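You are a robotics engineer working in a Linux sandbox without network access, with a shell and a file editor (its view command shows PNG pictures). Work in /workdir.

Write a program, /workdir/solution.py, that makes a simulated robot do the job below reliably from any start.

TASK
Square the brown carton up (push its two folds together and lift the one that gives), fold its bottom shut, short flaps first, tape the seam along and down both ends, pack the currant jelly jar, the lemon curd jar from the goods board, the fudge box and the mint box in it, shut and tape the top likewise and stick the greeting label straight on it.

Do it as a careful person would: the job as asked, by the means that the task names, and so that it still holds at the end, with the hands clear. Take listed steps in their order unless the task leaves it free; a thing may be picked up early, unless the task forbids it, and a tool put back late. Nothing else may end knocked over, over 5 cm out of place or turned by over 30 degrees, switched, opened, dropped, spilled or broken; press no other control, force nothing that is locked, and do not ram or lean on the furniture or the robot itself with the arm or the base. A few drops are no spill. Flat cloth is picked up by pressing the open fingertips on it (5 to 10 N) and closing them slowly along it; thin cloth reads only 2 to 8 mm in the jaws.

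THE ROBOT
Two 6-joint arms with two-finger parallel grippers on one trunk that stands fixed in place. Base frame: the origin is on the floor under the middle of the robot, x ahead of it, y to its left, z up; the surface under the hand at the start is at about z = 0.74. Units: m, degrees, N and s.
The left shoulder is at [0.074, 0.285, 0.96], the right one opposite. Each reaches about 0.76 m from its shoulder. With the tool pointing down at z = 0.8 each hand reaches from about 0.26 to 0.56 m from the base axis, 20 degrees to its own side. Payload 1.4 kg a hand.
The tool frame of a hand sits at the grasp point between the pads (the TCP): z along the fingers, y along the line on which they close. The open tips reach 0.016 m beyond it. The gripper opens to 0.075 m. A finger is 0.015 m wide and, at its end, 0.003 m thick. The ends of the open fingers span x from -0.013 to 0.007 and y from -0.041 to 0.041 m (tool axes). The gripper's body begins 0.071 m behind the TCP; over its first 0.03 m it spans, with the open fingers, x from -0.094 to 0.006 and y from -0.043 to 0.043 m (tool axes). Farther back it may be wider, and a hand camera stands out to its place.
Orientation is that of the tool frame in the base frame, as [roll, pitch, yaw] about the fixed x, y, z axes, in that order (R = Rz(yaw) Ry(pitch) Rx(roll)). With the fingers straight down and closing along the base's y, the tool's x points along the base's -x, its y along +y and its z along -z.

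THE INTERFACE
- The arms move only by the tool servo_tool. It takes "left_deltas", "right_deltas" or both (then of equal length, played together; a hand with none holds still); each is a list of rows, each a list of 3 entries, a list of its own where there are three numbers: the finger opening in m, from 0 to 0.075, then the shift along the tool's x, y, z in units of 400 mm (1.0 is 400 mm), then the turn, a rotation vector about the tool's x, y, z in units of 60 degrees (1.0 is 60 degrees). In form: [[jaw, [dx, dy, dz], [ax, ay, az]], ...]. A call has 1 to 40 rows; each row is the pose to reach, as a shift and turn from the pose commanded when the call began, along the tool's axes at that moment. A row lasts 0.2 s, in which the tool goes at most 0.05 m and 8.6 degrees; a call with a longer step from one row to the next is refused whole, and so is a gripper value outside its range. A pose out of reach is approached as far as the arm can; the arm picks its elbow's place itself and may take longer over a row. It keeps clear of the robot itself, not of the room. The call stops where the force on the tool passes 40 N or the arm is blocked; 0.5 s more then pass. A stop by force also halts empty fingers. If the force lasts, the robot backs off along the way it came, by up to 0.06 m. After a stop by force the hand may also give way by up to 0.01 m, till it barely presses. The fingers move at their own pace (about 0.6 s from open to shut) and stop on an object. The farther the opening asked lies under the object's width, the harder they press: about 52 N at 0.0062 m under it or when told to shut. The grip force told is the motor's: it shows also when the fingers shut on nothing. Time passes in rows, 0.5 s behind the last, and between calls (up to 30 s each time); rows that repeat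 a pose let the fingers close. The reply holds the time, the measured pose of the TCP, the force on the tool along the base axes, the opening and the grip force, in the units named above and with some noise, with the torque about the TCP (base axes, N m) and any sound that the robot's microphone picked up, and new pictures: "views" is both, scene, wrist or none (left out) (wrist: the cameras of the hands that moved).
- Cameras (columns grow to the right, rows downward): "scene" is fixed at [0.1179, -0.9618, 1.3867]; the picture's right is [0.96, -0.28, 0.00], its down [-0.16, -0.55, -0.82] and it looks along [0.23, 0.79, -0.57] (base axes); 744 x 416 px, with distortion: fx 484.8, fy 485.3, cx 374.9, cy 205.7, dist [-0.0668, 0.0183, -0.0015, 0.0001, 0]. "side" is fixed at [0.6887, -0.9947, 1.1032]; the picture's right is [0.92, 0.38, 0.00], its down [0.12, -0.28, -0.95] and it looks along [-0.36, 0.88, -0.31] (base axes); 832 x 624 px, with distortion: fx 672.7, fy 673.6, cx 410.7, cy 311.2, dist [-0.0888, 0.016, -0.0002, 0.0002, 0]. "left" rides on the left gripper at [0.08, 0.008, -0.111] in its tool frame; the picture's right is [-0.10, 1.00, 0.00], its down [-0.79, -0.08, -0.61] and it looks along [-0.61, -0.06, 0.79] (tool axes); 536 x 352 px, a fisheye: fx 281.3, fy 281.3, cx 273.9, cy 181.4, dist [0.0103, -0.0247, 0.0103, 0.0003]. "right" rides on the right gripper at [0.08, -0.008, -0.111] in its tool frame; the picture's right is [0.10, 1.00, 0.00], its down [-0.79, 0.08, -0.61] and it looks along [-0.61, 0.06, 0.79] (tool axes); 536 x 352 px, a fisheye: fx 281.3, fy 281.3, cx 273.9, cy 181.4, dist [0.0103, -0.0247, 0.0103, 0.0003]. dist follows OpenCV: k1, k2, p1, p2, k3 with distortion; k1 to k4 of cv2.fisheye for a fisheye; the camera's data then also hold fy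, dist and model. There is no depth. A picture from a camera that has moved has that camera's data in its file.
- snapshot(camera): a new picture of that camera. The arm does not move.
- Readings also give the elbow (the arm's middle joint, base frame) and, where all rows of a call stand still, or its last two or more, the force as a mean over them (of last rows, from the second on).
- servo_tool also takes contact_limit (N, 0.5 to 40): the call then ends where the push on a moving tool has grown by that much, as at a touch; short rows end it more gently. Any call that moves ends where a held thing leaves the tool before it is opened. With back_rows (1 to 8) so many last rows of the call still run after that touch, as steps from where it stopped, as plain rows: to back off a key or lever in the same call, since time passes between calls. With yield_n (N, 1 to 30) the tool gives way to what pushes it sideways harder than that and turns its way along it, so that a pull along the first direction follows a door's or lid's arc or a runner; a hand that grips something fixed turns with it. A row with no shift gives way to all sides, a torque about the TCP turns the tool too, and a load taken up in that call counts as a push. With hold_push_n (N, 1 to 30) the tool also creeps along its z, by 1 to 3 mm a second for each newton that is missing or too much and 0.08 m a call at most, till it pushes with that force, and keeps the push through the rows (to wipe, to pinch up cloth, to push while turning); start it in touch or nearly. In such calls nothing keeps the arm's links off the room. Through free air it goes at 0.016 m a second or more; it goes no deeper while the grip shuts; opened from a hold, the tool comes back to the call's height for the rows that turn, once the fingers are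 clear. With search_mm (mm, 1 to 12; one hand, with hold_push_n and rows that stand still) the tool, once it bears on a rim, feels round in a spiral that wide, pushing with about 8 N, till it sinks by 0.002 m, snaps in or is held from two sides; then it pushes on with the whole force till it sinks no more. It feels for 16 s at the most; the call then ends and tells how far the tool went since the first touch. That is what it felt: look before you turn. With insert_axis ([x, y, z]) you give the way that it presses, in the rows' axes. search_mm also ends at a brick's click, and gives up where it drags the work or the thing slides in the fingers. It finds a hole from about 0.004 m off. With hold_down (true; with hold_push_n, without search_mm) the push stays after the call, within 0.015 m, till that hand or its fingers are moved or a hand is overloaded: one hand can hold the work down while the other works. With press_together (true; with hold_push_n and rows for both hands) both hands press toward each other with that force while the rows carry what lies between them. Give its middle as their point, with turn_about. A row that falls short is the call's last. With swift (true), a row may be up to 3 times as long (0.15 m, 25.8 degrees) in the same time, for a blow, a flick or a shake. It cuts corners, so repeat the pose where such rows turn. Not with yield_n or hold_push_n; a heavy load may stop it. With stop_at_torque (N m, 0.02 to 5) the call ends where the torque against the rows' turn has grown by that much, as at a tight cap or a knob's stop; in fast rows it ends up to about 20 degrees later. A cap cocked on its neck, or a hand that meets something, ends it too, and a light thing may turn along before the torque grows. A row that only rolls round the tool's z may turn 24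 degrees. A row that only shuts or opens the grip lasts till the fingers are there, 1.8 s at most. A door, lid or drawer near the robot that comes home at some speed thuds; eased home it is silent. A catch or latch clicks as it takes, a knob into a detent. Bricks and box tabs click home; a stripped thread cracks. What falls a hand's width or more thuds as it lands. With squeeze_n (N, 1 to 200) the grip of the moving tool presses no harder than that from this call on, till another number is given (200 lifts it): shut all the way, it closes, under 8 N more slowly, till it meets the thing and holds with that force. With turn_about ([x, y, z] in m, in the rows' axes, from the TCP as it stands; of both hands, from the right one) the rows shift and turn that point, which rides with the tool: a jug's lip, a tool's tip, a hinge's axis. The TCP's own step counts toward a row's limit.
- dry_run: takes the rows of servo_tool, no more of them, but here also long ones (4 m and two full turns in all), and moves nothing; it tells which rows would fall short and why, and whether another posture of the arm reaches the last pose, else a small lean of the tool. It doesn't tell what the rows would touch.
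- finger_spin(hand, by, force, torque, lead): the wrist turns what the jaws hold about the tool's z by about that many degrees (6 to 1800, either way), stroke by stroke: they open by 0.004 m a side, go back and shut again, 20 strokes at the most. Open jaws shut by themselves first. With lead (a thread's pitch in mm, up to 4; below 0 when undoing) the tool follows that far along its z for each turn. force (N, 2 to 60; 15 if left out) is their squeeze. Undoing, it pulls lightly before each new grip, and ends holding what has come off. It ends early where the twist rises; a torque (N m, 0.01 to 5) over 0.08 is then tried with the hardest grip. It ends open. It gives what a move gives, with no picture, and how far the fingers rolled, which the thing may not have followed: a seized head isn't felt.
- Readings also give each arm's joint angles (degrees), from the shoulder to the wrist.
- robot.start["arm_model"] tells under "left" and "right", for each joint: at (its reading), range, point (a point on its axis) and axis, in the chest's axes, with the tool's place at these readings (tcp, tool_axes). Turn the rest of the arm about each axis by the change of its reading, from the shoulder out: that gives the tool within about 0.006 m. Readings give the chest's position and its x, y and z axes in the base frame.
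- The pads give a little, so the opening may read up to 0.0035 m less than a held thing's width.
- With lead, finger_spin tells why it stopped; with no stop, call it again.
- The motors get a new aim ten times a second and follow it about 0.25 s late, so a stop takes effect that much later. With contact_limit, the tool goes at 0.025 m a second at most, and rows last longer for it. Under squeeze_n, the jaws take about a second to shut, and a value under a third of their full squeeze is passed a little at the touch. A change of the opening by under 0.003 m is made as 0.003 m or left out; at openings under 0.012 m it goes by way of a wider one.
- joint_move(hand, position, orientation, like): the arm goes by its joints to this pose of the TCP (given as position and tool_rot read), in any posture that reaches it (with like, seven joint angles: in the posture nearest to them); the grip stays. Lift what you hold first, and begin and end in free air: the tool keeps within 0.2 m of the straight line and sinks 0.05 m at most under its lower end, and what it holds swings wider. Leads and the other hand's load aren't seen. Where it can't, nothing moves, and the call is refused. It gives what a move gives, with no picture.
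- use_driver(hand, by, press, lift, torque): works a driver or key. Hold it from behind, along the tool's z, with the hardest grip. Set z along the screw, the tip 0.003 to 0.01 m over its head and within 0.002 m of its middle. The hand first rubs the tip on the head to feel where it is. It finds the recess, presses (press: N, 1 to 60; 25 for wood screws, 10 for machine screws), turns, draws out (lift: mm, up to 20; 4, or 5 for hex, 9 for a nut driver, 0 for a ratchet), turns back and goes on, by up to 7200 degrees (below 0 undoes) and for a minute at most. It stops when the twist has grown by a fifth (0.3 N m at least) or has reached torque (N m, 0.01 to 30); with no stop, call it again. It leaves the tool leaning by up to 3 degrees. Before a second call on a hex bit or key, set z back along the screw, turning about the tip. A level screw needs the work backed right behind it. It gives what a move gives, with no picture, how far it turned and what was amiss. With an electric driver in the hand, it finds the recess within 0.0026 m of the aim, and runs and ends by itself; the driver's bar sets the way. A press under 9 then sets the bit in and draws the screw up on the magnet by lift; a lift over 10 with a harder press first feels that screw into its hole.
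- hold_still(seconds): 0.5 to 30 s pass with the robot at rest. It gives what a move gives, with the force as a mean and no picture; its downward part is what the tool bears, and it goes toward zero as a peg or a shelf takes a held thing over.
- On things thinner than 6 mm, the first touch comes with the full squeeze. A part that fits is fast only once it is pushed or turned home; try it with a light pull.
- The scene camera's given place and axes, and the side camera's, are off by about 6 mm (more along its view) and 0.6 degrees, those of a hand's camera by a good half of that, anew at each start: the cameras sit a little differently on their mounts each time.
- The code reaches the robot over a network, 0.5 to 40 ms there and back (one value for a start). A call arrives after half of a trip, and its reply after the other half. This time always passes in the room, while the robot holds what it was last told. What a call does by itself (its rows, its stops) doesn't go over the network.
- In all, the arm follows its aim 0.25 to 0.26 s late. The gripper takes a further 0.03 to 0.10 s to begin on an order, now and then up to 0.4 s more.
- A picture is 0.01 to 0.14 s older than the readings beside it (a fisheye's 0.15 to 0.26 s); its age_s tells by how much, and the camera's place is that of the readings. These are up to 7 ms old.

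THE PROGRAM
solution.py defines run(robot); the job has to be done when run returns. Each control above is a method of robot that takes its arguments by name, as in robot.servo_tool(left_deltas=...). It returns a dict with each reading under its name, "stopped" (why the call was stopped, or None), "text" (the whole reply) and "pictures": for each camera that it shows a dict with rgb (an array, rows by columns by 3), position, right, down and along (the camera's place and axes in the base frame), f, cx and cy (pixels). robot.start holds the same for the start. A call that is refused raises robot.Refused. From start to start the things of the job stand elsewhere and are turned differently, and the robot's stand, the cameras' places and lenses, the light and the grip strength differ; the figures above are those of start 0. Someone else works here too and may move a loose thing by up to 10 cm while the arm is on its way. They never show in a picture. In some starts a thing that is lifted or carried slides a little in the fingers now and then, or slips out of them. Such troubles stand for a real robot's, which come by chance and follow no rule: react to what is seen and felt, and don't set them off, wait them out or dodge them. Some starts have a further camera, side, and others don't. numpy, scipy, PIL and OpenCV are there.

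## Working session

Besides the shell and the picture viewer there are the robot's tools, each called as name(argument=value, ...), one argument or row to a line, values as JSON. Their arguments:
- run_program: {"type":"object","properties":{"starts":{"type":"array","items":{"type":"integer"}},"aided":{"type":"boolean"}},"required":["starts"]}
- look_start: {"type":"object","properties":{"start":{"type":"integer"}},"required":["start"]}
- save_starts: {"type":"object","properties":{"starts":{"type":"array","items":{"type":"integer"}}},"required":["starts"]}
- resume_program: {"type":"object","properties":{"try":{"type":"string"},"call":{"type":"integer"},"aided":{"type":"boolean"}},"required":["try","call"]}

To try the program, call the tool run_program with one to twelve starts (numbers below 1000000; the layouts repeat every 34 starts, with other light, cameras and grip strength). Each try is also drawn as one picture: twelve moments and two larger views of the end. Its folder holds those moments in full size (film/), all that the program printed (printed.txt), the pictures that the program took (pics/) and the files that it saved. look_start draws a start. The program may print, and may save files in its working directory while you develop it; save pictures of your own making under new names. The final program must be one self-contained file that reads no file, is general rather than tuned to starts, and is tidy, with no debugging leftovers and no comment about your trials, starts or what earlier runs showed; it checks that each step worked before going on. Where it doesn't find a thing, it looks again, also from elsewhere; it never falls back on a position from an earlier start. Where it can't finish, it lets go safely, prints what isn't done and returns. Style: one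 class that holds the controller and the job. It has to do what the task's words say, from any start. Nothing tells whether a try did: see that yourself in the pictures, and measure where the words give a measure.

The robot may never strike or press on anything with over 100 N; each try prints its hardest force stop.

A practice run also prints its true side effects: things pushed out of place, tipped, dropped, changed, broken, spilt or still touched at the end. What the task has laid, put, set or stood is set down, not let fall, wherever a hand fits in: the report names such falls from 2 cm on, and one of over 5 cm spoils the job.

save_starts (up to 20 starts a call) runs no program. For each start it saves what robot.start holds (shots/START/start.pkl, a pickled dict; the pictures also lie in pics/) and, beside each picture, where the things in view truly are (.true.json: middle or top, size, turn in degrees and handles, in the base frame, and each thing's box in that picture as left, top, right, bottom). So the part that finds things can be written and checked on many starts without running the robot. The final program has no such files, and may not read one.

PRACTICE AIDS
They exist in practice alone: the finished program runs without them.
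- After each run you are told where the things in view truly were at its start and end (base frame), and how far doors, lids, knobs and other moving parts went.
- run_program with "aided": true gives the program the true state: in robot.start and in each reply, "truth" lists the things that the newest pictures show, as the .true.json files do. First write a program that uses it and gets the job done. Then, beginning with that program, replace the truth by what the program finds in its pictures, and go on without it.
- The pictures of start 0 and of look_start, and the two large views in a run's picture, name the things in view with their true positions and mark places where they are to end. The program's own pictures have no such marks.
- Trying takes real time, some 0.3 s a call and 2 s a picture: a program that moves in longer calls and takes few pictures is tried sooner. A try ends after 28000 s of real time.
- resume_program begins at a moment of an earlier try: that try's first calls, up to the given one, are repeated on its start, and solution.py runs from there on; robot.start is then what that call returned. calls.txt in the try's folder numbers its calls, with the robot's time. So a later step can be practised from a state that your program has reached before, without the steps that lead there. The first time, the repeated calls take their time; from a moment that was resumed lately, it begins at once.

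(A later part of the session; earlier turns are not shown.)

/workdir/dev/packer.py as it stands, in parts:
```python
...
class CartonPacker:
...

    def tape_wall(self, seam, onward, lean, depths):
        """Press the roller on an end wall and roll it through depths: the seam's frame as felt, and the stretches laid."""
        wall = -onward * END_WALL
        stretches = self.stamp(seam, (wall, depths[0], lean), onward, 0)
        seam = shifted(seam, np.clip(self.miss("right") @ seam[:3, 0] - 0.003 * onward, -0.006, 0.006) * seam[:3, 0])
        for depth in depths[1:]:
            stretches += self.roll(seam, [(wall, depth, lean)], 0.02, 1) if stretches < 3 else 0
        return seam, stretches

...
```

```bash
cd /workdir && for r in runs/07[5-9]_start* runs/08*_start*; do [ -f $r/log.txt ] && grep -l "lay_tape" $r/log.txt; done | tr '\n' ' '; ls runs/082_start42 | head -50 | tr '\n' ' '; ls runs/082_start42/film
```

```text
runs/075_start27/log.txt runs/076_start27/log.txt runs/080_start27/log.txt runs/081_start34/log.txt runs/081_start39/log.txt runs/081_start42/log.txt runs/082_start36/log.txt runs/082_start39/log.txt runs/082_start42/log.txt runs/082_start43/log.txt calls.txt failed.pkl film film.png log.txt look113.pkl look128.pkl look144.pkl look161.pkl look177.pkl look253.pkl look267.pkl look283.pkl look299.pkl look318.pkl look337.pkl look351.pkl look370.pkl look384.pkl look40.pkl look404.pkl look441.pkl look455.pkl look478.pkl look490.pkl look504.pkl look519.pkl look536.pkl look553.pkl look570.pkl look584.pkl look654.pkl look69.pkl look707.pkl look766.pkl look785.pkl look85.pkl look99.pkl packer_copy.txt pics printed.txt room.pkl s0.pkl s1.pkl s10.pkl s2.pkl s3.pkl s4.pkl s5.pkl s6.pkl 00_0s.png
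01_85s.png
02_128s.png
03_217s.png
04_310s.png
05_479s.png
06_662s.png
07_942s.png
08_1103s.png
09_1370s.png
10_1614s.png
11_1943s.png
```

```bash
cd /workdir; for r in 081_start34 081_start39 081_start42 082_start36 082_start39 082_start42 082_start43; do echo "== $r"; grep "tape_wall\|TROUBLE\|lay_tape.*\(rip\|snap\)" runs/$r/log.txt | grep -v "heard" | sed 's/ l\[[^r]*r[0-9]* w0.0//; s/ w21.[0-9]//' | cut -c1-120 | grep "rip\|snap\|TROUB\|tape_wall:187[25]" | head -60; done | sed 's/tape_wall/tw/; s/lay_tape/lt/' | cut -c1-100 | awk '/==/{n=0} {n++; if ($0 ~ /==/ || n<48) print}' | head -230
```

```text
== 081_start34
[194] 487s lt:1862 r[457 -328 873] e[-1 2 -0] o38/11 r1 rip 
[195] 489s lt:1865 r[455 -329 905] e[-3 2 -3] o40/10 r1 rip 
[202] 500s lt:1869 r[442 -309 930] e[-1 1 -3] o4/0 r1 rip 
[205] 515s lt:1871 r[327 -157 928] e[0 -1 -5] o10/4 r1 rip rip rip rip rip rip rip rip rip 
[209] 522s lt:1874 r[315 -133 912] e[3 2 4] o34/13 r1 rip 
[210] 525s lt:1877 r[313 -135 877] e[3 -2 3] o32/13 r1 rip rip 
[211] 527s lt:1881 r[313 -139 877] e[3 -6 3] o32/10 r2 snap rip snap 
[215] 534s TROUBLE taping its bottom Unfinished('the tape on the bottom is not whole') ['<lambda>:21
[244] 608s lt:1862 r[463 -327 873] e[-2 3 -1] o38/11 r1 rip 
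[245] 611s lt:1865 r[459 -327 904] e[-7 3 -5] o41/10 r2 rip rip 
[249] 618s lt:1869 r[446 -306 930] e[-2 2 -3] o4/0 r1 rip 
[252] 633s lt:1871 r[325 -157 929] e[-0 -0 -4] o10/4 r1 rip rip rip rip rip rip rip rip rip 
[257] 642s lt:1874 r[312 -134 911] e[2 4 2] o35/14 r1 rip 
[258] 644s lt:1877 r[310 -136 877] e[3 -2 3] o31/13 r1 rip rip 
[259] 647s lt:1881 r[310 -141 878] e[4 -7 4] o32/10 r2 snap 
[528] 1312s lt:1862 r[468 -305 800] e[-1 3 1] o36/11 r1 rip 
[529] 1314s lt:1865 r[468 -305 832] e[-2 3 -2] o36/11 r1 rip 
[535] 1323s lt:1869 r[452 -288 858] e[-1 2 -0] o10/1 r0 rip 
[538] 1338s lt:1871 r[328 -141 856] e[-1 -0 -2] o8/4 r0 rip rip rip rip rip rip rip rip rip 
[542] 1345s lt:1874 r[316 -117 837] e[3 5 3] o35/13 r1 rip 
[543] 1348s lt:1877 r[313 -120 801] e[3 -2 1] o35/13 r1 rip 
[545] 1351s lt:1881 r[311 -121 800] e[2 -3 -0] o34/12 r1 snap 
[549] 1358s TROUBLE taping its top Unfinished('the tape on the top is not whole') ['<lambda>:2188', 
[578] 1429s lt:1862 r[469 -305 800] e[-1 2 1] o36/11 r0 rip 
[579] 1431s lt:1865 r[469 -305 833] e[-2 2 -2] o36/11 r1 rip rip 
[584] 1440s lt:1869 r[453 -287 856] e[-1 1 -2] o9/1 r0 rip 
[587] 1455s lt:1871 r[327 -139 855] e[-2 2 -4] o8/3 r1 rip rip rip rip rip rip rip rip rip 
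[591] 1462s lt:1874 r[316 -120 838] e[3 3 3] o34/13 r1 rip 
[592] 1464s lt:1877 r[314 -122 802] e[3 -2 2] o34/13 r1 rip rip 
[593] 1467s lt:1881 r[313 -122 802] e[2 -2 2] o34/11 r1 snap 
== 081_start39
[224] 530s lt:1862 r[517 -242 874] e[-1 4 0] o39/10 r1 rip 
[225] 532s lt:1865 r[503 -242 896] e[-15 3 -13] o48/10 r3 rip 
[236] 559s lt:1871 r[374 -63 928] e[-3 4 -5] o9/3 r1 snap rip rip rip rip rip rip rip 
[241] 568s lt:1874 r[366 -60 912] e[5 -12 3] o32/9 r2 rip 
[242] 570s lt:1877 r[369 -59 879] e[1 -4 5] o33/11 r1 rip 
[243] 572s lt:1877 r[369 -59 873] e[1 -4 4] o34/11 r1 rip 
[244] 574s lt:1881 r[368 -60 873] e[1 -5 -1] o42/10 r2 snap 
[248] 581s TROUBLE taping its bottom Unfinished('the tape on the bottom is not whole') ['<lambda>:21
[277] 650s lt:1862 r[525 -238 874] e[-1 5 1] o39/9 r1 rip 
[278] 653s lt:1865 r[512 -239 897] e[-14 3 -12] o48/9 r3 rip 
[289] 680s lt:1871 r[376 -64 927] e[-3 5 -6] o9/3 r1 snap rip rip rip rip rip rip rip rip 
[293] 687s lt:1874 r[364 -49 911] e[1 2 2] o37/12 r1 rip 
[294] 690s lt:1877 r[365 -60 881] e[4 -13 7] o26/10 r3 rip 
[296] 693s lt:1881 r[365 -62 875] e[5 -15 2] o35/8 r3 rip snap 
[300] 700s TROUBLE taping its bottom Unfinished('the tape on the bottom is not whole') ['<lambda>:21
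[330] 774s lt:1862 r[521 -239 873] e[-3 5 -1] o39/9 r1 rip 
[331] 777s lt:1865 r[510 -240 897] e[-14 4 -12] o48/9 r3 rip 
[342] 804s lt:1871 r[376 -65 928] e[-2 4 -5] o10/3 r1 snap rip rip rip rip rip rip rip 
[346] 811s lt:1874 r[366 -60 916] e[4 -10 7] o32/9 r2 rip 
[347] 813s lt:1877 r[369 -58 881] e[2 -3 7] o33/11 r1 rip 
[348] 814s lt:1877 r[369 -58 876] e[3 -2 7] o33/11 r1 rip 
[349] 817s lt:1881 r[366 -61 873] e[0 -5 -1] o40/10 r1 snap 
[353] 823s TROUBLE taping its bottom Unfinished('the tape on the bottom is not whole') ['<lambda>:21
== 081_start42
[216] 543s lt:1862 r[518 -230 874] e[-4 5 0] o37/9 r1 rip 
[217] 546s lt:1865 r[506 -230 896] e[-15 4 -13] o47/9 r3 rip 
[229] 575s lt:1871 r[370 -58 928] e[-3 2 -5] o10/3 r1 snap rip rip rip rip rip rip rip 
[234] 584s lt:1874 r[361 -57 911] e[4 -17 2] o32/9 r3 rip 
[235] 587s lt:1877 r[364 -56 879] e[-1 -6 5] o35/11 r1 rip 
[236] 588s lt:1877 r[365 -55 873] e[0 -5 4] o36/11 r2 rip 
[237] 591s lt:1881 r[365 -56 872] e[1 -7 -1] o42/10 r2 snap 
[241] 597s TROUBLE taping its bottom Unfinished('the tape on the bottom is not whole') ['<lambda>:21
[273] 672s lt:1862 r[528 -226 875] e[-4 4 1] o38/9 r1 rip 
[274] 675s lt:1865 r[519 -228 899] e[-13 3 -9] o46/9 r3 rip 
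[275] 676s lt:1865 r[518 -228 903] e[-13 3 -10] o47/9 r3 rip 
[285] 703s lt:1871 r[374 -67 930] e[-3 -1 -3] o12/3 r1 snap rip rip rip rip rip rip rip rip 
[291] 714s lt:1874 r[363 -57 912] e[3 -10 3] o32/10 r2 rip 
[292] 716s lt:1877 r[365 -57 879] e[1 -5 5] o33/11 r1 rip 
[293] 718s lt:1877 r[366 -57 874] e[2 -5 6] o33/11 r1 rip 
[294] 720s lt:1881 r[365 -58 874] e[2 -7 1] o42/9 r2 snap 
[298] 727s TROUBLE taping its bottom Unfinished('the tape on the bottom is not whole') ['<lambda>:21
[343] 832s lt:1862 r[515 -230 875] e[-2 5 2] o36/9 r1 rip 
[344] 835s lt:1865 r[505 -232 899] e[-12 3 -10] o46/9 r3 rip rip 
[350] 846s lt:1869 r[493 -211 930] e[-3 0 -3] o6/1 r1 rip 
[353] 861s lt:1871 r[368 -60 928] e[-3 3 -4] o8/3 r1 rip rip rip rip rip rip rip rip rip 
[358] 870s lt:1874 r[355 -46 910] e[-0 -2 2] o39/12 r1 rip 
[359] 872s lt:1877 r[355 -47 878] e[1 -4 4] o33/12 r1 rip 
[360] 873s lt:1877 r[356 -47 872] e[2 -4 3] o33/12 r1 rip 
[361] 876s lt:1881 r[356 -60 874] e[2 -17 0] o36/9 r3 snap 
[369] 896s TROUBLE taping its bottom Unfinished('the right arm was stopped on its way') ['<lambda>:2
== 082_start36
[181] 452s tw:1872 r[523 -263 868] e[1 -0 2] o41/9 r0 
[182] 454s tw:1872 r[520 -258 866] e[-2 4 1] o39/10 r1 
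[183] 455s tw:1872 r[520 -258 867] e[-2 5 1] o47/13 r2 
[184] 458s tw:1875 r[515 -260 900] e[-6 2 -8] o52/12 r2 rip rip 
[185] 460s tw:1875 r[514 -260 906] e[-6 2 -8] o52/12 r2 
[192] 475s lt:1892 r[500 -241 931] e[-4 2 -2] o5/1 r1 rip 
[195] 490s lt:1894 r[370 -98 928] e[-2 3 -5] o15/3 r1 rip rip rip rip rip rip rip rip rip 
[201] 499s tw:1872 r[357 -82 911] e[1 1 3] o23/4 r1 
[202] 500s tw:1872 r[357 -82 911] e[1 1 4] o35/11 r1 rip 
[203] 503s tw:1875 r[356 -85 869] e[2 -4 3] o31/11 r1 rip rip 
[204] 506s lt:1903 r[356 -85 869] e[2 -4 3] o37/10 r1 snap 
[208] 512s TROUBLE taping its bottom Unfinished('the tape on the bottom is not whole') ['<lambda>:22
[236] 581s tw:1872 r[523 -264 866] e[-0 -1 1] o42/9 r0 
[237] 583s tw:1872 r[518 -258 865] e[-4 5 -1] o39/9 r2 
[238] 584s tw:1872 r[519 -258 865] e[-4 6 -1] o47/12 r2 
[239] 588s tw:1875 r[513 -260 902] e[-7 0 -6] o52/12 r2 rip 
[240] 589s tw:1875 r[513 -260 906] e[-7 0 -7] o53/13 r2 rip 
[252] 619s lt:1894 r[372 -93 932] e[-0 6 -1] o18/3 r1 snap 
[258] 628s tw:1872 r[357 -78 910] e[1 4 2] o23/4 r1 
[259] 629s tw:1872 r[357 -78 909] e[1 4 2] o37/12 r1 
[260] 631s tw:1872 r[357 -78 910] e[2 4 2] o42/14 r1 
[261] 634s tw:1875 r[354 -81 869] e[2 -3 3] o37/13 r1 rip 
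[262] 635s tw:1875 r[354 -85 861] e[1 -8 1] o35/12 r2 
[263] 638s lt:1903 r[353 -87 865] e[1 -9 -1] o43/11 r2 snap 
[267] 644s TROUBLE taping its bottom Unfinished('the tape on the bottom is not whole') ['<lambda>:22
[311] 755s tw:1872 r[503 -284 867] e[1 -0 1] o39/9 r0 
[312] 757s tw:1872 r[498 -278 866] e[-4 6 -0] o37/10 r2 
[313] 758s tw:1872 r[499 -279 866] e[-4 5 -0] o43/12 r2 
[314] 761s tw:1875 r[492 -280 900] e[-8 1 -7] o48/12 r2 rip 
[315] 762s tw:1875 r[492 -281 906] e[-8 1 -7] o48/12 r2 
[325] 778s lt:1893 r[432 -258 887] e[-51 6 -46] o26/6 r11 snap 
[335] 804s tw:1872 r[335 -106 915] e[3 -1 7] o14/3 r1 
[336] 806s tw:1872 r[342 -151 918] e[9 -45 10] o16/3 r9 
[337] 808s tw:1872 r[343 -163 919] e[10 -57 12] o16/3 r11 
[338] 810s tw:1875 r[344 -171 877] e[8 -61 11] o13/2 r12 
[339] 812s tw:1875 r[345 -172 870] e[8 -62 11] o13/3 r12 
[347] 827s TROUBLE taping its bottom Unfinished('the tape on the bottom is not whole') ['<lambda>:22
[371] 877s TROUBLE taping its bottom Unfinished('the carton is not as it should be') ['recover:2243'
[390] 919s TROUBLE taping its bottom Unfinished('the carton is not as it should be') ['recover:2243'
== 082_start39
[222] 525s tw:1872 r[509 -259 867] e[1 -0 1] o39/9 r0 
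[223] 526s tw:1872 r[506 -257 866] e[-2 3 -0] o38/10 r1 rip 
[224] 529s tw:1875 r[504 -258 903] e[-4 1 -5] o42/10 r1 rip rip 
[231] 540s lt:1892 r[486 -240 929] e[-4 2 -4] o3/0 r1 rip 
[234] 555s lt:1894 r[349 -104 928] e[-2 3 -5] o13/3 r1 rip rip rip rip rip rip rip rip rip 
[240] 564s tw:1872 r[334 -88 909] e[-0 1 2] o20/3 r1 
[241] 565s tw:1872 r[335 -90 910] e[1 -1 2] o33/11 r0 rip 
[242] 568s tw:1875 r[335 -91 870] e[3 -3 4] o29/11 r1 rip rip 
[243] 570s lt:1903 r[334 -91 870] e[2 -3 4] o34/10 r1 snap 
[251] 592s TROUBLE taping its bottom Unfinished('the tape gun has slipped out of the right hand') ['
[522] 1202s TROUBLE taping its top Unfinished("a place is out of the right arm's reach") ['<lambda>:
[533] 1222s TROUBLE taping its top Unfinished("a place is out of the right arm's reach") ['<lambda>:
[544] 1240s TROUBLE taping its top Unfinished("a place is out of the right arm's reach") ['<lambda>:
[555] 1259s TROUBLE taping its top Unfinished("a place is out of the right arm's reach") ['<lambda>:
[566] 1277s TROUBLE taping its top Unfinished("a place is out of the right arm's reach") ['<lambda>:
== 082_start42
[216] 527s tw:1872 r[524 -227 865] e[0 1 -0] o41/9 r0 
[217] 529s tw:1872 r[521 -224 866] e[-2 3 -0] o39/10 r1 rip 
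[218] 532s tw:1875 r[519 -226 902] e[-4 2 -6] o43/10 r1 rip rip 
[225] 543s lt:1892 r[499 -210 929] e[-6 1 -3] o3/0 r1 rip 
[228] 558s lt:1894 r[353 -81 928] e[-5 3 -4] o15/2 r1 rip rip rip rip rip rip rip rip rip 
[235] 569s tw:1872 r[339 -67 911] e[-0 1 4] o21/3 r1 
[236] 570s tw:1872 r[340 -72 910] e[0 -4 2] o34/11 r1 rip 
[237] 573s tw:1875 r[340 -72 867] e[1 -4 1] o30/11 r1 rip rip 
[238] 576s lt:1903 r[340 -73 868] e[1 -6 2] o37/9 r1 snap 
[394] 934s TROUBLE packing the fudge box Unfinished('the fudge box has slipped out of the left hand'
[613] 1462s tw:1872 r[530 -289 793] e[2 -1 2] o38/9 r0 
[614] 1463s tw:1872 r[526 -283 791] e[-2 5 -1] o36/10 r1 rip 
[615] 1466s tw:1875 r[524 -284 829] e[-3 2 -5] o40/10 r1 rip rip 
[622] 1478s lt:1892 r[507 -266 855] e[-4 2 -4] o7/1 r1 rip 
[625] 1493s lt:1894 r[381 -118 853] e[-3 3 -5] o10/3 r1 rip rip rip rip rip rip rip rip rip 
[631] 1502s tw:1872 r[368 -105 834] e[0 -2 -0] o24/4 r0 
[632] 1503s tw:1872 r[367 -107 834] e[-0 -5 0] o33/11 r1 rip 
[633] 1506s tw:1875 r[368 -106 791] e[-0 -3 -1] o34/11 r1 rip 
[634] 1507s tw:1875 r[368 -106 786] e[-0 -3 0] o34/12 r1 snap rip 
[635] 1510s lt:1903 r[367 -108 789] e[-0 -6 -3] o37/10 r2 snap 
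[639] 1517s TROUBLE taping its top Unfinished('the tape on the top is not whole') ['<lambda>:2209', 
[666] 1583s tw:1872 r[526 -287 791] e[0 -0 -0] o40/9 r0 
[667] 1585s tw:1872 r[523 -284 790] e[-2 3 -2] o38/10 r1 rip 
[668] 1588s tw:1875 r[523 -284 829] e[-2 2 -5] o39/10 r1 snap rip rip 
[675] 1599s lt:1892 r[508 -267 856] e[-2 1 -3] o8/1 r1 rip 
[678] 1614s lt:1894 r[380 -117 855] e[-3 4 -4] o10/3 r1 rip rip rip rip rip rip rip rip rip 
[685] 1625s tw:1872 r[368 -101 836] e[1 1 2] o20/4 r0 
[686] 1627s tw:1872 r[367 -106 834] e[0 -4 1] o33/11 r1 rip 
[687] 1630s tw:1875 r[368 -105 793] e[0 -3 1] o33/12 r1 rip rip 
[688] 1632s lt:1903 r[368 -106 792] e[1 -4 1] o36/11 r2 snap rip snap 
[692] 1639s TROUBLE taping its top Unfinished('the tape on the top is not whole') ['<lambda>:2209', 
[722] 1711s tw:1872 r[526 -286 791] e[1 2 -0] o40/9 r0 
[723] 1712s tw:1872 r[525 -285 792] e[-0 3 0] o37/10 r1 rip 
[724] 1716s tw:1875 r[523 -285 828] e[-3 3 -6] o40/10 r1 rip 
[725] 1717s tw:1875 r[523 -285 834] e[-3 3 -6] o40/10 r1 
[732] 1728s lt:1892 r[503 -268 853] e[-7 2 -6] o6/1 r2 rip 
[735] 1743s lt:1894 r[382 -118 853] e[-3 3 -6] o10/2 r1 rip rip rip rip rip rip rip rip rip 
[743] 1756s tw:1872 r[371 -101 836] e[2 1 2] o22/4 r1 
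[744] 1758s tw:1872 r[371 -106 837] e[2 -4 4] o31/11 r1 rip 
[745] 1761s tw:1875 r[371 -106 794] e[1 -2 2] o33/11 r1 rip 
[746] 1762s tw:1875 r[370 -106 788] e[1 -3 3] o32/11 r1 snap rip 
[747] 1765s lt:1903 r[369 -109 790] e[-1 -6 -1] o37/10 r2 snap 
[751] 1771s TROUBLE taping its top Unfinished('the tape on the top is not whole') ['<lambda>:2209', 
[775] 1824s TROUBLE taping its top Unfinished('the tape gun has slipped out of the right hand') ['<l
[799] 1878s tw:1872 r[526 -289 791] e[0 -2 -0] o41/9 r0 
[800] 1879s tw:1872 r[526 -288 792] e[0 -0 0] o39/11 r1 rip 
== 082_start43
[226] 528s tw:1872 r[487 -373 869] e[3 -1 3] o34/8 r1 
[227] 530s tw:1872 r[484 -366 867] e[-1 6 1] o36/10 r1 
[228] 531s tw:1872 r[484 -367 867] e[-0 5 1] o42/13 r1 
[229] 534s tw:1875 r[478 -369 901] e[-5 2 -7] o46/13 r2 rip rip 
[230] 536s tw:1875 r[478 -369 906] e[-5 2 -8] o46/13 r2 
[237] 550s lt:1892 r[466 -347 930] e[-4 4 -3] o3/0 r1 rip 
[240] 565s lt:1894 r[359 -186 927] e[-3 3 -6] o12/3 r1 rip rip rip rip rip rip rip rip rip 
[246] 574s tw:1872 r[349 -166 910] e[0 3 2] o19/3 r1 
[247] 576s tw:1872 r[350 -170 912] e[2 -1 4] o32/11 r1 rip 
[248] 578s tw:1875 r[349 -171 868] e[1 -4 3] o30/11 r1 rip rip 
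[249] 581s lt:1903 r[351 -200 872] e[4 -33 6] o27/5 r6 snap 
[253] 587s TROUBLE taping its bottom Unfinished('the tape on the bottom is not whole') ['<lambda>:22
[304] 718s TROUBLE taping its bottom Unfinished('the tape gun has slipped out of the right hand') ['
[332] 769s TROUBLE taping its bottom Unfinished('the tape gun has slipped out of the right hand') ['
[355] 822s tw:1872 r[484 -373 866] e[1 1 0] o35/9 r0 
[356] 824s tw:1872 r[484 -373 867] e[1 1 1] o40/11 r1 rip 
[357] 827s tw:1875 r[455 -322 911] e[-30 54 3] o11/2 r10 rip rip 
[364] 837s lt:1892 r[448 -347 912] e[-22 9 -21] o16/4 r5 rip 
[367] 852s lt:1894 r[334 -191 895] e[-22 7 -38] o17/4 r6 rip rip rip rip rip rip rip rip 
[373] 861s tw:1872 r[343 -179 911] e[1 -0 3] o18/3 r0 
[374] 863s tw:1872 r[346 -232 924] e[3 -53 16] o15/3 r10 snap 
[375] 864s tw:1872 r[344 -243 927] e[2 -64 19] o14/2 r12 
[376] 867s tw:1875 r[357 -257 918] e[11 -74 52] o11/3 r17 
[377] 868s tw:1875 r[359 -259 917] e[13 -76 58] o14/4 r17 
[380] 874s lt:1903 r[380 -244 911] e[36 -64 45] o7/2 r14 rip 
[381] 876s lt:1903 r[386 -232 909] e[44 -53 44] o9/2 r14 rip 
[385] 883s lt:1908 r[333 -162 961] e[2 1 1] o30/5 r1 snap 
[385] 883s TROUBLE taping its bottom Unfinished('the tape on the bottom is not whole') ['<lambda>:22
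[411] 944s TROUBLE taping its bottom Unfinished('the tape gun has slipped out of the right hand') ['
```

View /workdir/runs/082_start42/film.png

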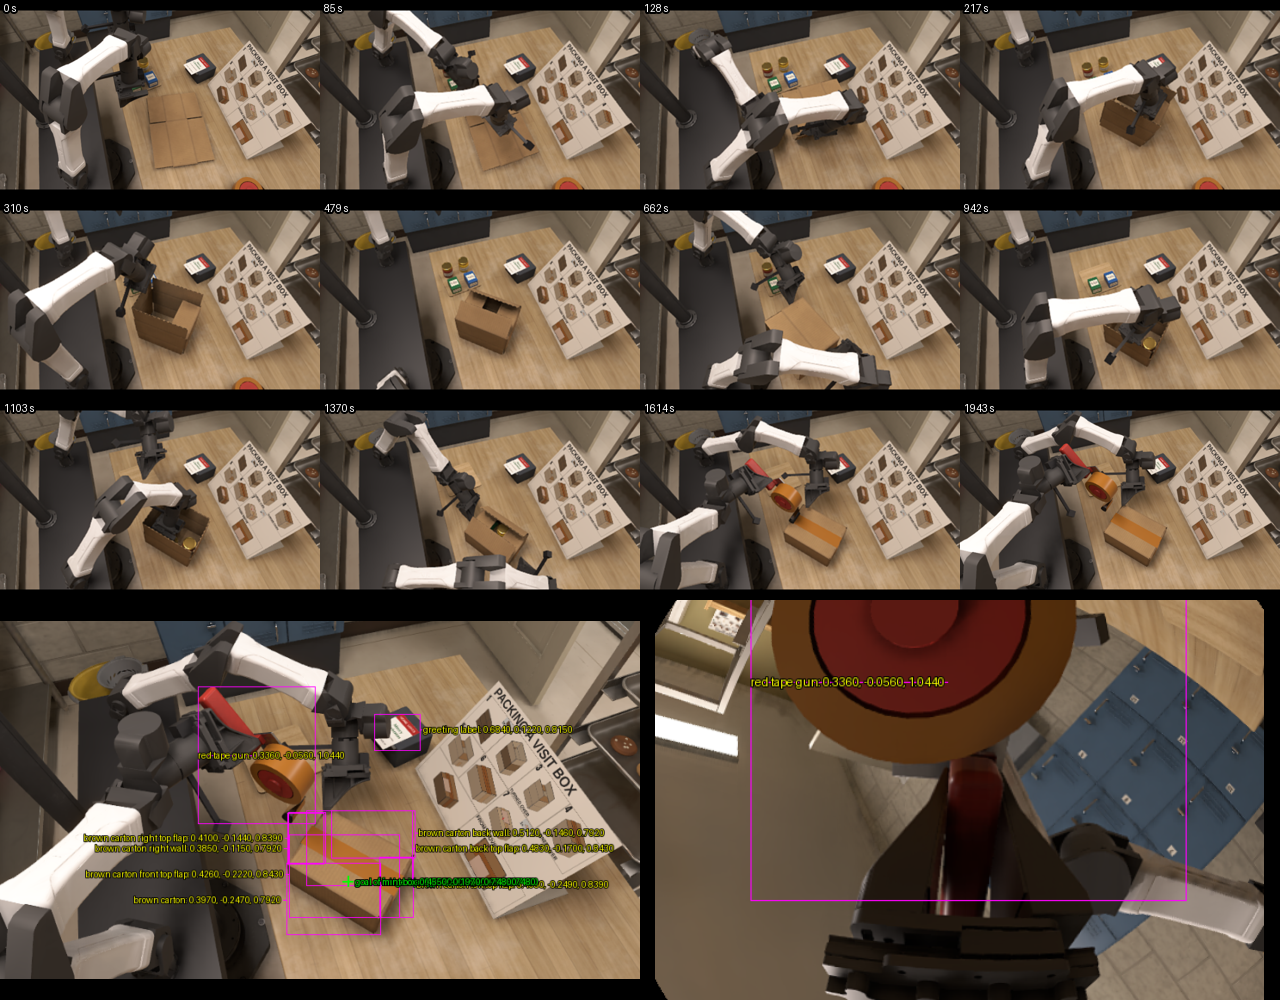

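```bash
cd /workdir && awk '/^\[223\]/{f=1} /^\[340\]/{f=0} f' runs/082_start36/log.txt | grep -v "lookout\|rest:\|heard\|let_go\|leave\|put_down\|grasp\|reach_for\|pinch\|shove:" | cut -c1-150 | sed 's/ w21.[0-9]//; s/ w0.0//' | head -70; ls runs/082_start36/film
```

```text
[223] 546s recover(2) [441 -174 867] 133 err [-3 4 1] [0 -0 0] shear 2/1 fit 0.62 bl90/90 br90/90 bf90/90 bb90/90
[226] 557s confirm tape gun 1 fit 0.87 moved[4 1] err[-3 5] 1
[229] 562s take_gun:1767 r[297 -620 792] e[2 -0 -2] o27/5 r0 
[230] 570s lay_tape:1883 r[532 -272 863] e[-1 3 -3] o45/10 r1 
[231] 574s lay_tape:1884 l[464 -113 941] e[1 -0 2] o3/0 r0 
[232] 576s steady:1816 l[427 -146 927] e[0 1 -5] o7/1 r1 
[233] 577s steady:1817 l[427 -147 921] e[1 -1 2] o7/1 r0 
[234] 578s steady:1818 l[426 -149 922] e[-0 -2 3] o85/14 r1 
[236] 581s tape_wall:1872 r[523 -264 866] e[-0 -1 1] o42/9 r0 
[237] 583s tape_wall:1872 l[426 -148 921] e[-1 -2 1] o88/14 r0 r[518 -258 865] e[-4 5 -1] o39/9 r2 
[238] 584s tape_wall:1872 l[428 -148 921] e[1 -2 1] o87/14 r1 r[519 -258 865] e[-4 6 -1] o47/12 r2 
[239] 588s tape_wall:1875 r[513 -260 902] e[-7 0 -6] o52/12 r2 rip 
[240] 589s tape_wall:1875 r[513 -260 906] e[-7 0 -7] o53/13 r2 rip 
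[241] 590s lay_tape:1888 l[428 -150 923] e[2 -3 3] o86/15 r1 r[516 -261 911] e[-4 -1 -3] o51/11 r1 
[242] 592s unsteady:1821 l[428 -148 920] e[2 -2 1] o6/1 r1 
[243] 593s unsteady:1822 l[463 -112 940] e[0 1 1] o3/0 r0 
[244] 595s lay_tape:1890 l[422 -68 942] e[-1 0 3] o4/1 r0 
[245] 597s lay_tape:1891 r[506 -242 947] e[2 0 2] o38/8 r0 
[247] 600s lay_tape:1892 r[505 -242 935] e[1 1 2] o38/9 r0 
[248] 602s lay_tape:1892 l[422 -68 943] e[-0 1 3] o4/1 r1 r[507 -241 936] e[3 1 3] o13/2 r1 
[249] 604s lay_tape:1892 l[422 -68 943] e[-0 1 3] o4/1 r1 r[508 -243 937] e[4 -1 4] o26/5 r1 
[250] 605s lay_tape:1893 l[422 -68 943] e[-0 1 3] o4/1 r1 r[507 -241 937] e[4 2 4] o31/7 r1 
[252] 619s lay_tape:1894 r[372 -93 932] e[-0 6 -1] o18/3 r1 snap 
[253] 620s lay_tape:1895 l[423 -68 943] e[0 1 3] o4/1 r1 r[374 -101 933] e[1 -1 0] o28/5 r0 
[254] 623s lay_tape:1896 r[348 -73 909] e[-0 -1 1] o19/4 r0 
[255] 624s steady:1816 l[411 -78 925] e[-1 0 -7] o9/1 r1 
[256] 625s steady:1817 l[413 -80 921] e[0 -3 1] o2/1 r1 
[257] 626s steady:1818 l[412 -81 922] e[-1 -3 2] o72/13 r1 
[258] 628s tape_wall:1872 r[357 -78 910] e[1 4 2] o23/4 r1 
[259] 629s tape_wall:1872 l[412 -80 922] e[-1 -2 2] o72/15 r1 r[357 -78 909] e[1 4 2] o37/12 r1 
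[260] 631s tape_wall:1872 l[409 -79 922] e[-3 -2 3] o69/14 r1 r[357 -78 910] e[2 4 2] o42/14 r1 
[261] 634s tape_wall:1875 r[354 -81 869] e[2 -3 3] o37/13 r1 rip 
[262] 635s tape_wall:1875 r[354 -85 861] e[1 -8 1] o35/12 r2 
[263] 638s lay_tape:1903 r[353 -87 865] e[1 -9 -1] o43/11 r2 snap 
[264] 639s lay_tape:1906 l[409 -79 922] e[-3 -1 2] o72/12 r1 r[352 -80 865] e[-0 -3 -1] o36/7 r1 
[265] 641s unsteady:1821 l[410 -78 920] e[-2 -1 1] o1/1 r1 
[266] 642s unsteady:1822 l[423 -68 942] e[1 1 2] o3/1 r0 
[267] 644s lay_tape:1908 r[336 -57 963] e[0 2 3] o32/6 r1 
[267] 644s TROUBLE taping its bottom Unfinished('the tape on the bottom is not whole') ['<lambda>:2205', 'tape:1927', 'lay_tape:1910']
[267] 644s real 1155 cpu 87 CK trouble267
[282] 678s recover(2) [445 -174 867] 135 err [-3 3 1] [0 -0 0] shear 2/1 fit 0.65 bl90/90 br90/90 bf90/90 bb90/90
[296] 713s shove(2) [419 -196 867] 134 err [-4 4 1] [-0 0 0] shear 2/1 fit 0.50 bl90/90 br90/90 bf90/90 bb90/90
[300] 729s confirm tape gun 1 fit 0.48 moved[-3 -3] err[-18 -3] 0
[303] 734s take_gun:1767 r[291 -622 792] e[-1 -0 -2] o27/5 r0 
[304] 742s lay_tape:1883 r[508 -293 862] e[-5 2 -4] o43/10 r1 
[305] 746s lay_tape:1884 l[439 -133 943] e[-1 1 3] o6/1 r1 
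[306] 747s steady:1816 l[403 -169 928] e[-1 -0 -3] o5/1 r1 
[307] 748s steady:1817 l[405 -171 920] e[1 -2 0] o3/1 r1 
[308] 750s steady:1818 l[403 -172 922] e[-0 -3 2] o84/15 r1 
[311] 755s tape_wall:1872 r[503 -284 867] e[1 -0 1] o39/9 r0 
[312] 757s tape_wall:1872 l[404 -171 921] e[0 -2 2] o82/13 r1 r[498 -278 866] e[-4 6 -0] o37/10 r2 
[313] 758s tape_wall:1872 l[407 -173 921] e[4 -4 2] o80/13 r1 r[499 -279 866] e[-4 5 -0] o43/12 r2 
[314] 761s tape_wall:1875 r[492 -280 900] e[-8 1 -7] o48/12 r2 rip 
[315] 762s tape_wall:1875 r[492 -281 906] e[-8 1 -7] o48/12 r2 
[316] 764s lay_tape:1888 l[407 -174 922] e[4 -5 2] o85/15 r2 r[497 -283 912] e[-3 -1 -1] o46/10 r1 
[317] 765s unsteady:1821 l[405 -173 920] e[1 -4 1] o4/1 r1 
[318] 767s unsteady:1822 l[439 -134 943] e[-1 1 4] o6/0 r0 
[319] 768s lay_tape:1890 l[396 -90 932] e[-2 1 -8] o10/1 r1 
[320] 770s lay_tape:1891 r[485 -263 948] e[2 1 3] o35/8 r1 
[322] 773s lay_tape:1892 r[492 -265 942] e[9 -1 9] o30/7 r2 
[323] 775s lay_tape:1892 l[396 -90 933] e[-2 1 -7] o9/1 r1 r[453 -263 902] e[-31 1 -30] o25/6 r7 
[324] 776s lay_tape:1892 l[396 -90 933] e[-2 1 -6] o9/1 r1 r[442 -261 892] e[-41 3 -41] o25/6 r9 
[325] 778s lay_tape:1893 l[396 -90 933] e[-2 1 -6] o9/1 r1 r[432 -258 887] e[-51 6 -46] o26/6 r11 snap 
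[327] 792s lay_tape:1894 r[332 -141 899] e[-17 -18 -34] o22/5 r6 
[328] 793s lay_tape:1895 l[396 -90 935] e[-2 1 -5] o7/1 r1 r[349 -125 927] e[-0 -2 -6] o33/6 r1 
[329] 796s lay_tape:1896 r[331 -108 922] e[7 -11 14] o12/3 r3 
[330] 797s steady:1816 l[378 -109 928] e[-2 -0 -4] o6/1 r1 
[331] 798s steady:1817 l[379 -110 917] e[-1 -1 -3] o2/1 r0 
[332] 799s steady:1818 l[385 -102 895] e[5 7 -25] o48/7 r6 
[335] 804s tape_wall:1872 r[335 -106 915] e[3 -1 7] o14/3 r1 
00_0s.png
01_71s.png
02_93s.png
03_129s.png
04_161s.png
05_230s.png
06_291s.png
07_424s.png
08_526s.png
09_730s.png
10_858s.png
11_919s.png
```

```bash
cd /workdir && awk '/^\[221\]/{f=1} /^\[254\]/{f=0} f' runs/082_start43/log.txt | grep -v "lookout\|rest:\|heard\|let_go\|leave\|put_down\|grasp\|reach_for\|pinch\|shove:" | cut -c1-150 | sed 's/ w21.[0-9]//; s/ w0.0//' | head -40;  awk '/^\[350\]/{f=1} /^\[366\]/{f=0} f' runs/082_start43/log.txt | grep -v "heard" | cut -c1-150 | sed 's/ w21.[0-9]//; s/ w0.0//'
```

```text
[221] 519s lay_tape:1883 r[492 -384 865] e[-0 1 -1] o32/8 r0 
[222] 523s lay_tape:1884 l[448 -214 943] e[-0 0 3] o6/1 r0 
[223] 525s steady:1816 l[406 -240 929] e[-0 2 -3] o2/0 r0 
[224] 526s steady:1817 l[407 -242 923] e[0 0 4] o11/1 r0 
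[225] 527s steady:1818 l[407 -245 925] e[0 -3 6] o92/15 r1 
[226] 528s tape_wall:1872 r[487 -373 869] e[3 -1 3] o34/8 r1 
[227] 530s tape_wall:1872 l[407 -244 924] e[0 -2 4] o92/14 r1 r[484 -366 867] e[-1 6 1] o36/10 r1 
[228] 531s tape_wall:1872 l[407 -243 923] e[0 -1 3] o91/13 r1 r[484 -367 867] e[-0 5 1] o42/13 r1 
[229] 534s tape_wall:1875 r[478 -369 901] e[-5 2 -7] o46/13 r2 rip rip 
[230] 536s tape_wall:1875 r[478 -369 906] e[-5 2 -8] o46/13 r2 
[231] 537s lay_tape:1888 l[407 -245 925] e[0 -3 5] o92/15 r1 r[482 -370 912] e[-1 1 -2] o44/9 r0 
[232] 538s unsteady:1821 l[407 -243 920] e[1 -1 1] o8/1 r0 
[233] 540s unsteady:1822 l[448 -213 934] e[-0 0 -6] o8/1 r0 
[234] 545s lay_tape:1890 l[415 -164 944] e[0 -0 4] o6/1 r0 
[235] 548s lay_tape:1891 r[471 -350 946] e[1 1 2] o34/8 r0 
[236] 549s lay_tape:1892 r[470 -349 933] e[-0 2 -0] o37/9 r0 
[237] 550s lay_tape:1892 l[415 -164 944] e[0 -0 4] o5/1 r0 r[466 -347 930] e[-4 4 -3] o3/0 r1 rip 
[238] 552s lay_tape:1893 l[415 -164 943] e[1 -0 4] o5/1 r0 r[467 -346 930] e[-3 4 -3] o20/5 r1 
[240] 565s lay_tape:1894 r[359 -186 927] e[-3 3 -6] o12/3 r1 rip rip rip rip rip rip rip rip rip 
[241] 567s lay_tape:1895 l[416 -164 943] e[1 0 3] o5/1 r0 r[362 -191 930] e[-0 -1 -2] o27/5 r1 
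[242] 570s lay_tape:1896 r[342 -158 910] e[-0 1 2] o15/3 r0 
[243] 570s steady:1816 l[413 -163 923] e[-1 2 -9] o8/1 r1 
[244] 572s steady:1817 l[415 -166 921] e[1 -1 1] o4/1 r1 
[245] 573s steady:1818 l[413 -168 922] e[-0 -2 2] o88/15 r1 
[246] 574s tape_wall:1872 r[349 -166 910] e[0 3 2] o19/3 r1 
[247] 576s tape_wall:1872 l[412 -167 923] e[-1 -2 3] o80/15 r1 r[350 -170 912] e[2 -1 4] o32/11 r1 rip 
[248] 578s tape_wall:1875 r[349 -171 868] e[1 -4 3] o30/11 r1 rip rip 
[249] 581s lay_tape:1903 r[351 -200 872] e[4 -33 6] o27/5 r6 snap 
[250] 583s lay_tape:1906 l[414 -167 922] e[1 -2 2] o87/14 r1 r[347 -168 866] e[-1 -1 -0] o32/6 r0 
[251] 584s unsteady:1821 l[414 -166 921] e[0 -1 1] o4/1 r1 
[252] 585s unsteady:1822 l[414 -166 946] e[-1 -1 6] o9/1 r1 
[253] 587s lay_tape:1908 r[334 -143 960] e[0 3 1] o28/5 r1 
[253] 587s TROUBLE taping its bottom Unfinished('the tape on the bottom is not whole') ['<lambda>:2205', 'tape:1927', 'lay_tape:1910']
[253] 587s real 1049 cpu 97 CK trouble253
[350] 813s lay_tape:1883 r[491 -385 868] e[-1 0 2] o33/8 r0 
[351] 817s lay_tape:1884 l[441 -218 943] e[-0 -1 3] o4/1 r1 
[352] 818s steady:1816 l[401 -245 926] e[0 1 -6] o9/1 r1 
[353] 820s steady:1817 l[403 -249 921] e[2 -3 1] o4/1 r1 
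[354] 821s steady:1818 l[402 -251 924] e[1 -5 4] o88/15 r2 
[355] 822s tape_wall:1872 r[484 -373 866] e[1 1 0] o35/9 r0 
[356] 824s tape_wall:1872 l[403 -249 923] e[2 -3 3] o86/13 r1 r[484 -373 867] e[1 1 1] o40/11 r1 rip 
[357] 827s tape_wall:1875 r[455 -322 911] e[-30 54 3] o11/2 r10 rip rip 
[358] 828s lay_tape:1888 l[403 -250 924] e[2 -4 4] o87/14 r1 r[481 -371 914] e[-3 5 6] o35/9 r0 
[359] 830s unsteady:1821 l[403 -248 921] e[2 -2 1] o3/1 r1 
[360] 831s unsteady:1822 l[441 -216 941] e[0 1 2] o4/1 r0 
[361] 832s lay_tape:1890 l[406 -169 944] e[0 -1 4] o6/1 r1 
[362] 835s lay_tape:1891 r[471 -356 947] e[1 0 2] o32/8 r0 
[363] 836s lay_tape:1892 r[471 -355 934] e[0 0 1] o34/9 r0 
[364] 837s lay_tape:1892 l[406 -168 942] e[0 -0 3] o5/1 r0 r[448 -347 912] e[-22 9 -21] o16/4 r5 rip 
[365] 839s lay_tape:1893 l[407 -168 942] e[0 -0 3] o5/1 r0 r[448 -345 913] e[-22 10 -20] o4/1 r5 
[367] 852s lay_tape:1894 r[334 -191 895] e[-22 7 -38] o17/4 r6 rip rip rip rip rip rip rip rip 
[368] 854s lay_tape:1895 l[407 -168 942] e[1 -0 3] o5/1 r0 r[355 -202 924] e[-2 -3 -9] o36/7 r2 
[369] 856s lay_tape:1896 r[336 -171 910] e[0 -2 2] o16/3 r1 
[370] 858s steady:1816 l[404 -167 924] e[-0 2 -7] o7/1 r1 
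[371] 859s steady:1817 l[406 -170 921] e[1 -0 1] o3/0 r1 
[372] 860s steady:1818 l[404 -171 922] e[-1 -2 2] o84/14 r1 
[373] 861s tape_wall:1872 r[343 -179 911] e[1 -0 3] o18/3 r0 
[374] 863s tape_wall:1872 l[400 -167 923] e[-4 3 3] o75/13 r1 r[346 -232 924] e[3 -53 16] o15/3 r10 snap 
[375] 864s tape_wall:1872 l[397 -163 924] e[-8 6 4] o71/12 r2 r[344 -243 927] e[2 -64 19] o14/2 r12 
[376] 867s tape_wall:1875 r[357 -257 918] e[11 -74 52] o11/3 r17 
[377] 868s tape_wall:1875 r[359 -259 917] e[13 -76 58] o14/4 r17 
[378] 871s lay_tape:1903 r[365 -263 914] e[19 -80 48] o4/4 r16 
[379] 873s lay_tape:1903 r[372 -257 912] e[27 -75 47] o6/3 r15 
[380] 874s lay_tape:1903 r[380 -244 911] e[36 -64 45] o7/2 r14 rip 
[381] 876s lay_tape:1903 r[386 -232 909] e[44 -53 44] o9/2 r14 rip 
[382] 878s lay_tape:1906 l[399 -165 922] e[-5 4 2] o82/13 r2 r[368 -173 902] e[25 6 37] o13/2 r7 
[383] 879s unsteady:1821 l[401 -164 921] e[-3 5 1] o6/1 r1 
[384] 880s unsteady:1822 l[407 -168 945] e[0 0 6] o8/1 r1 
[385] 883s lay_tape:1908 r[333 -162 961] e[2 1 1] o30/5 r1 snap 
[385] 883s TROUBLE taping its bottom Unfinished('the tape on the bottom is not whole') ['<lambda>:2205', 'tape:1927', 'lay_tape:1910']
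[385] 883s real 1504 cpu 133 CK trouble385
[386] 885s let_go:2224 r[333 -163 961] e[2 0 1] o29/5 r1 
[387] 885s let_go:2225 r[333 -163 961] e[2 0 1] o29/5 r1 
[388] 887s leave:1535 l[407 -168 946] e[1 0 6] o8/1 r1 
[389] 888s leave:1536 l[409 -145 948] e[-1 1 -11] o13/1 r1 
[390] 897s put_down:1776 r[471 -649 806] e[0 -2 7] o16/4 r1 
[392] 900s put_down:1778 r[472 -649 778] e[2 -2 7] o13/3 r1 
[393] 902s put_down:1780 r[470 -649 772] e[-1 -2 3] o14/2 r0 
[394] 903s leave:1535 r[285 -702 753] e[-1 1 -1] o4/0 r0 w46.7 
[395] 904s leave:1536 r[275 -707 810] e[-0 1 -3] o9/1 r1 w46.7 
[396] 908s rest:651 l[369 443 966] e[-3 -2 -0] o3/0 r1 
[397] 912s rest:651 r[331 -500 965] e[-1 -1 -1] o2/1 r0 w46.7 
[398] 916s lookout:1156 l[346 -181 1034] e[1 -2 3] o4/1 r1 
[400] 920s lookout:1156 r[327 -348 1037] e[-0 1 0] o4/1 r0 
[401] 920s recover(2) [414 -278 867] 126 err [-4 -2 1] [0 -0 -0] shear 2/2 fit 0.68 bl90/90 br90/90 bf90/90 bb90/90
[402] 924s rest:651 l[372 444 965] e[-0 -1 -1] o4/1 r0 
[403] 931s reach_for:1182 r[275 -713 816] e[0 -5 3] o5/1 r1 w50.2 
[405] 933s confirm tape gun 1 fit 0.47 moved[-3 -1] err[13 7] -0
[406] 935s grasp:1525 r[283 -704 756] e[-1 -0 2] o8/1 r0 w50.2 
[407] 937s grasp:1527 r[283 -704 754] e[-1 -0 -0] o6/1 r0 w22.0 
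[408] 938s take_gun:1767 r[286 -703 794] e[2 0 -0] o27/4 r1 w22.0 
   [409] stopped in row 6 (right hand): the held thing left the tool; the commanded pose is now the measured one []
[411] 944s TROUBLE taping its bottom Unfinished('the tape gun has slipped out of the right hand') ['<lambda>:2205', 'tape:1927', 'lay_tape:1883', 'go:
[411] 944s real 1595 cpu 139 CK trouble411
[411] 944s FAILED taping its bottom Unfinished('given up') []
[411] 944s real 1595 cpu 139 CK failed
```

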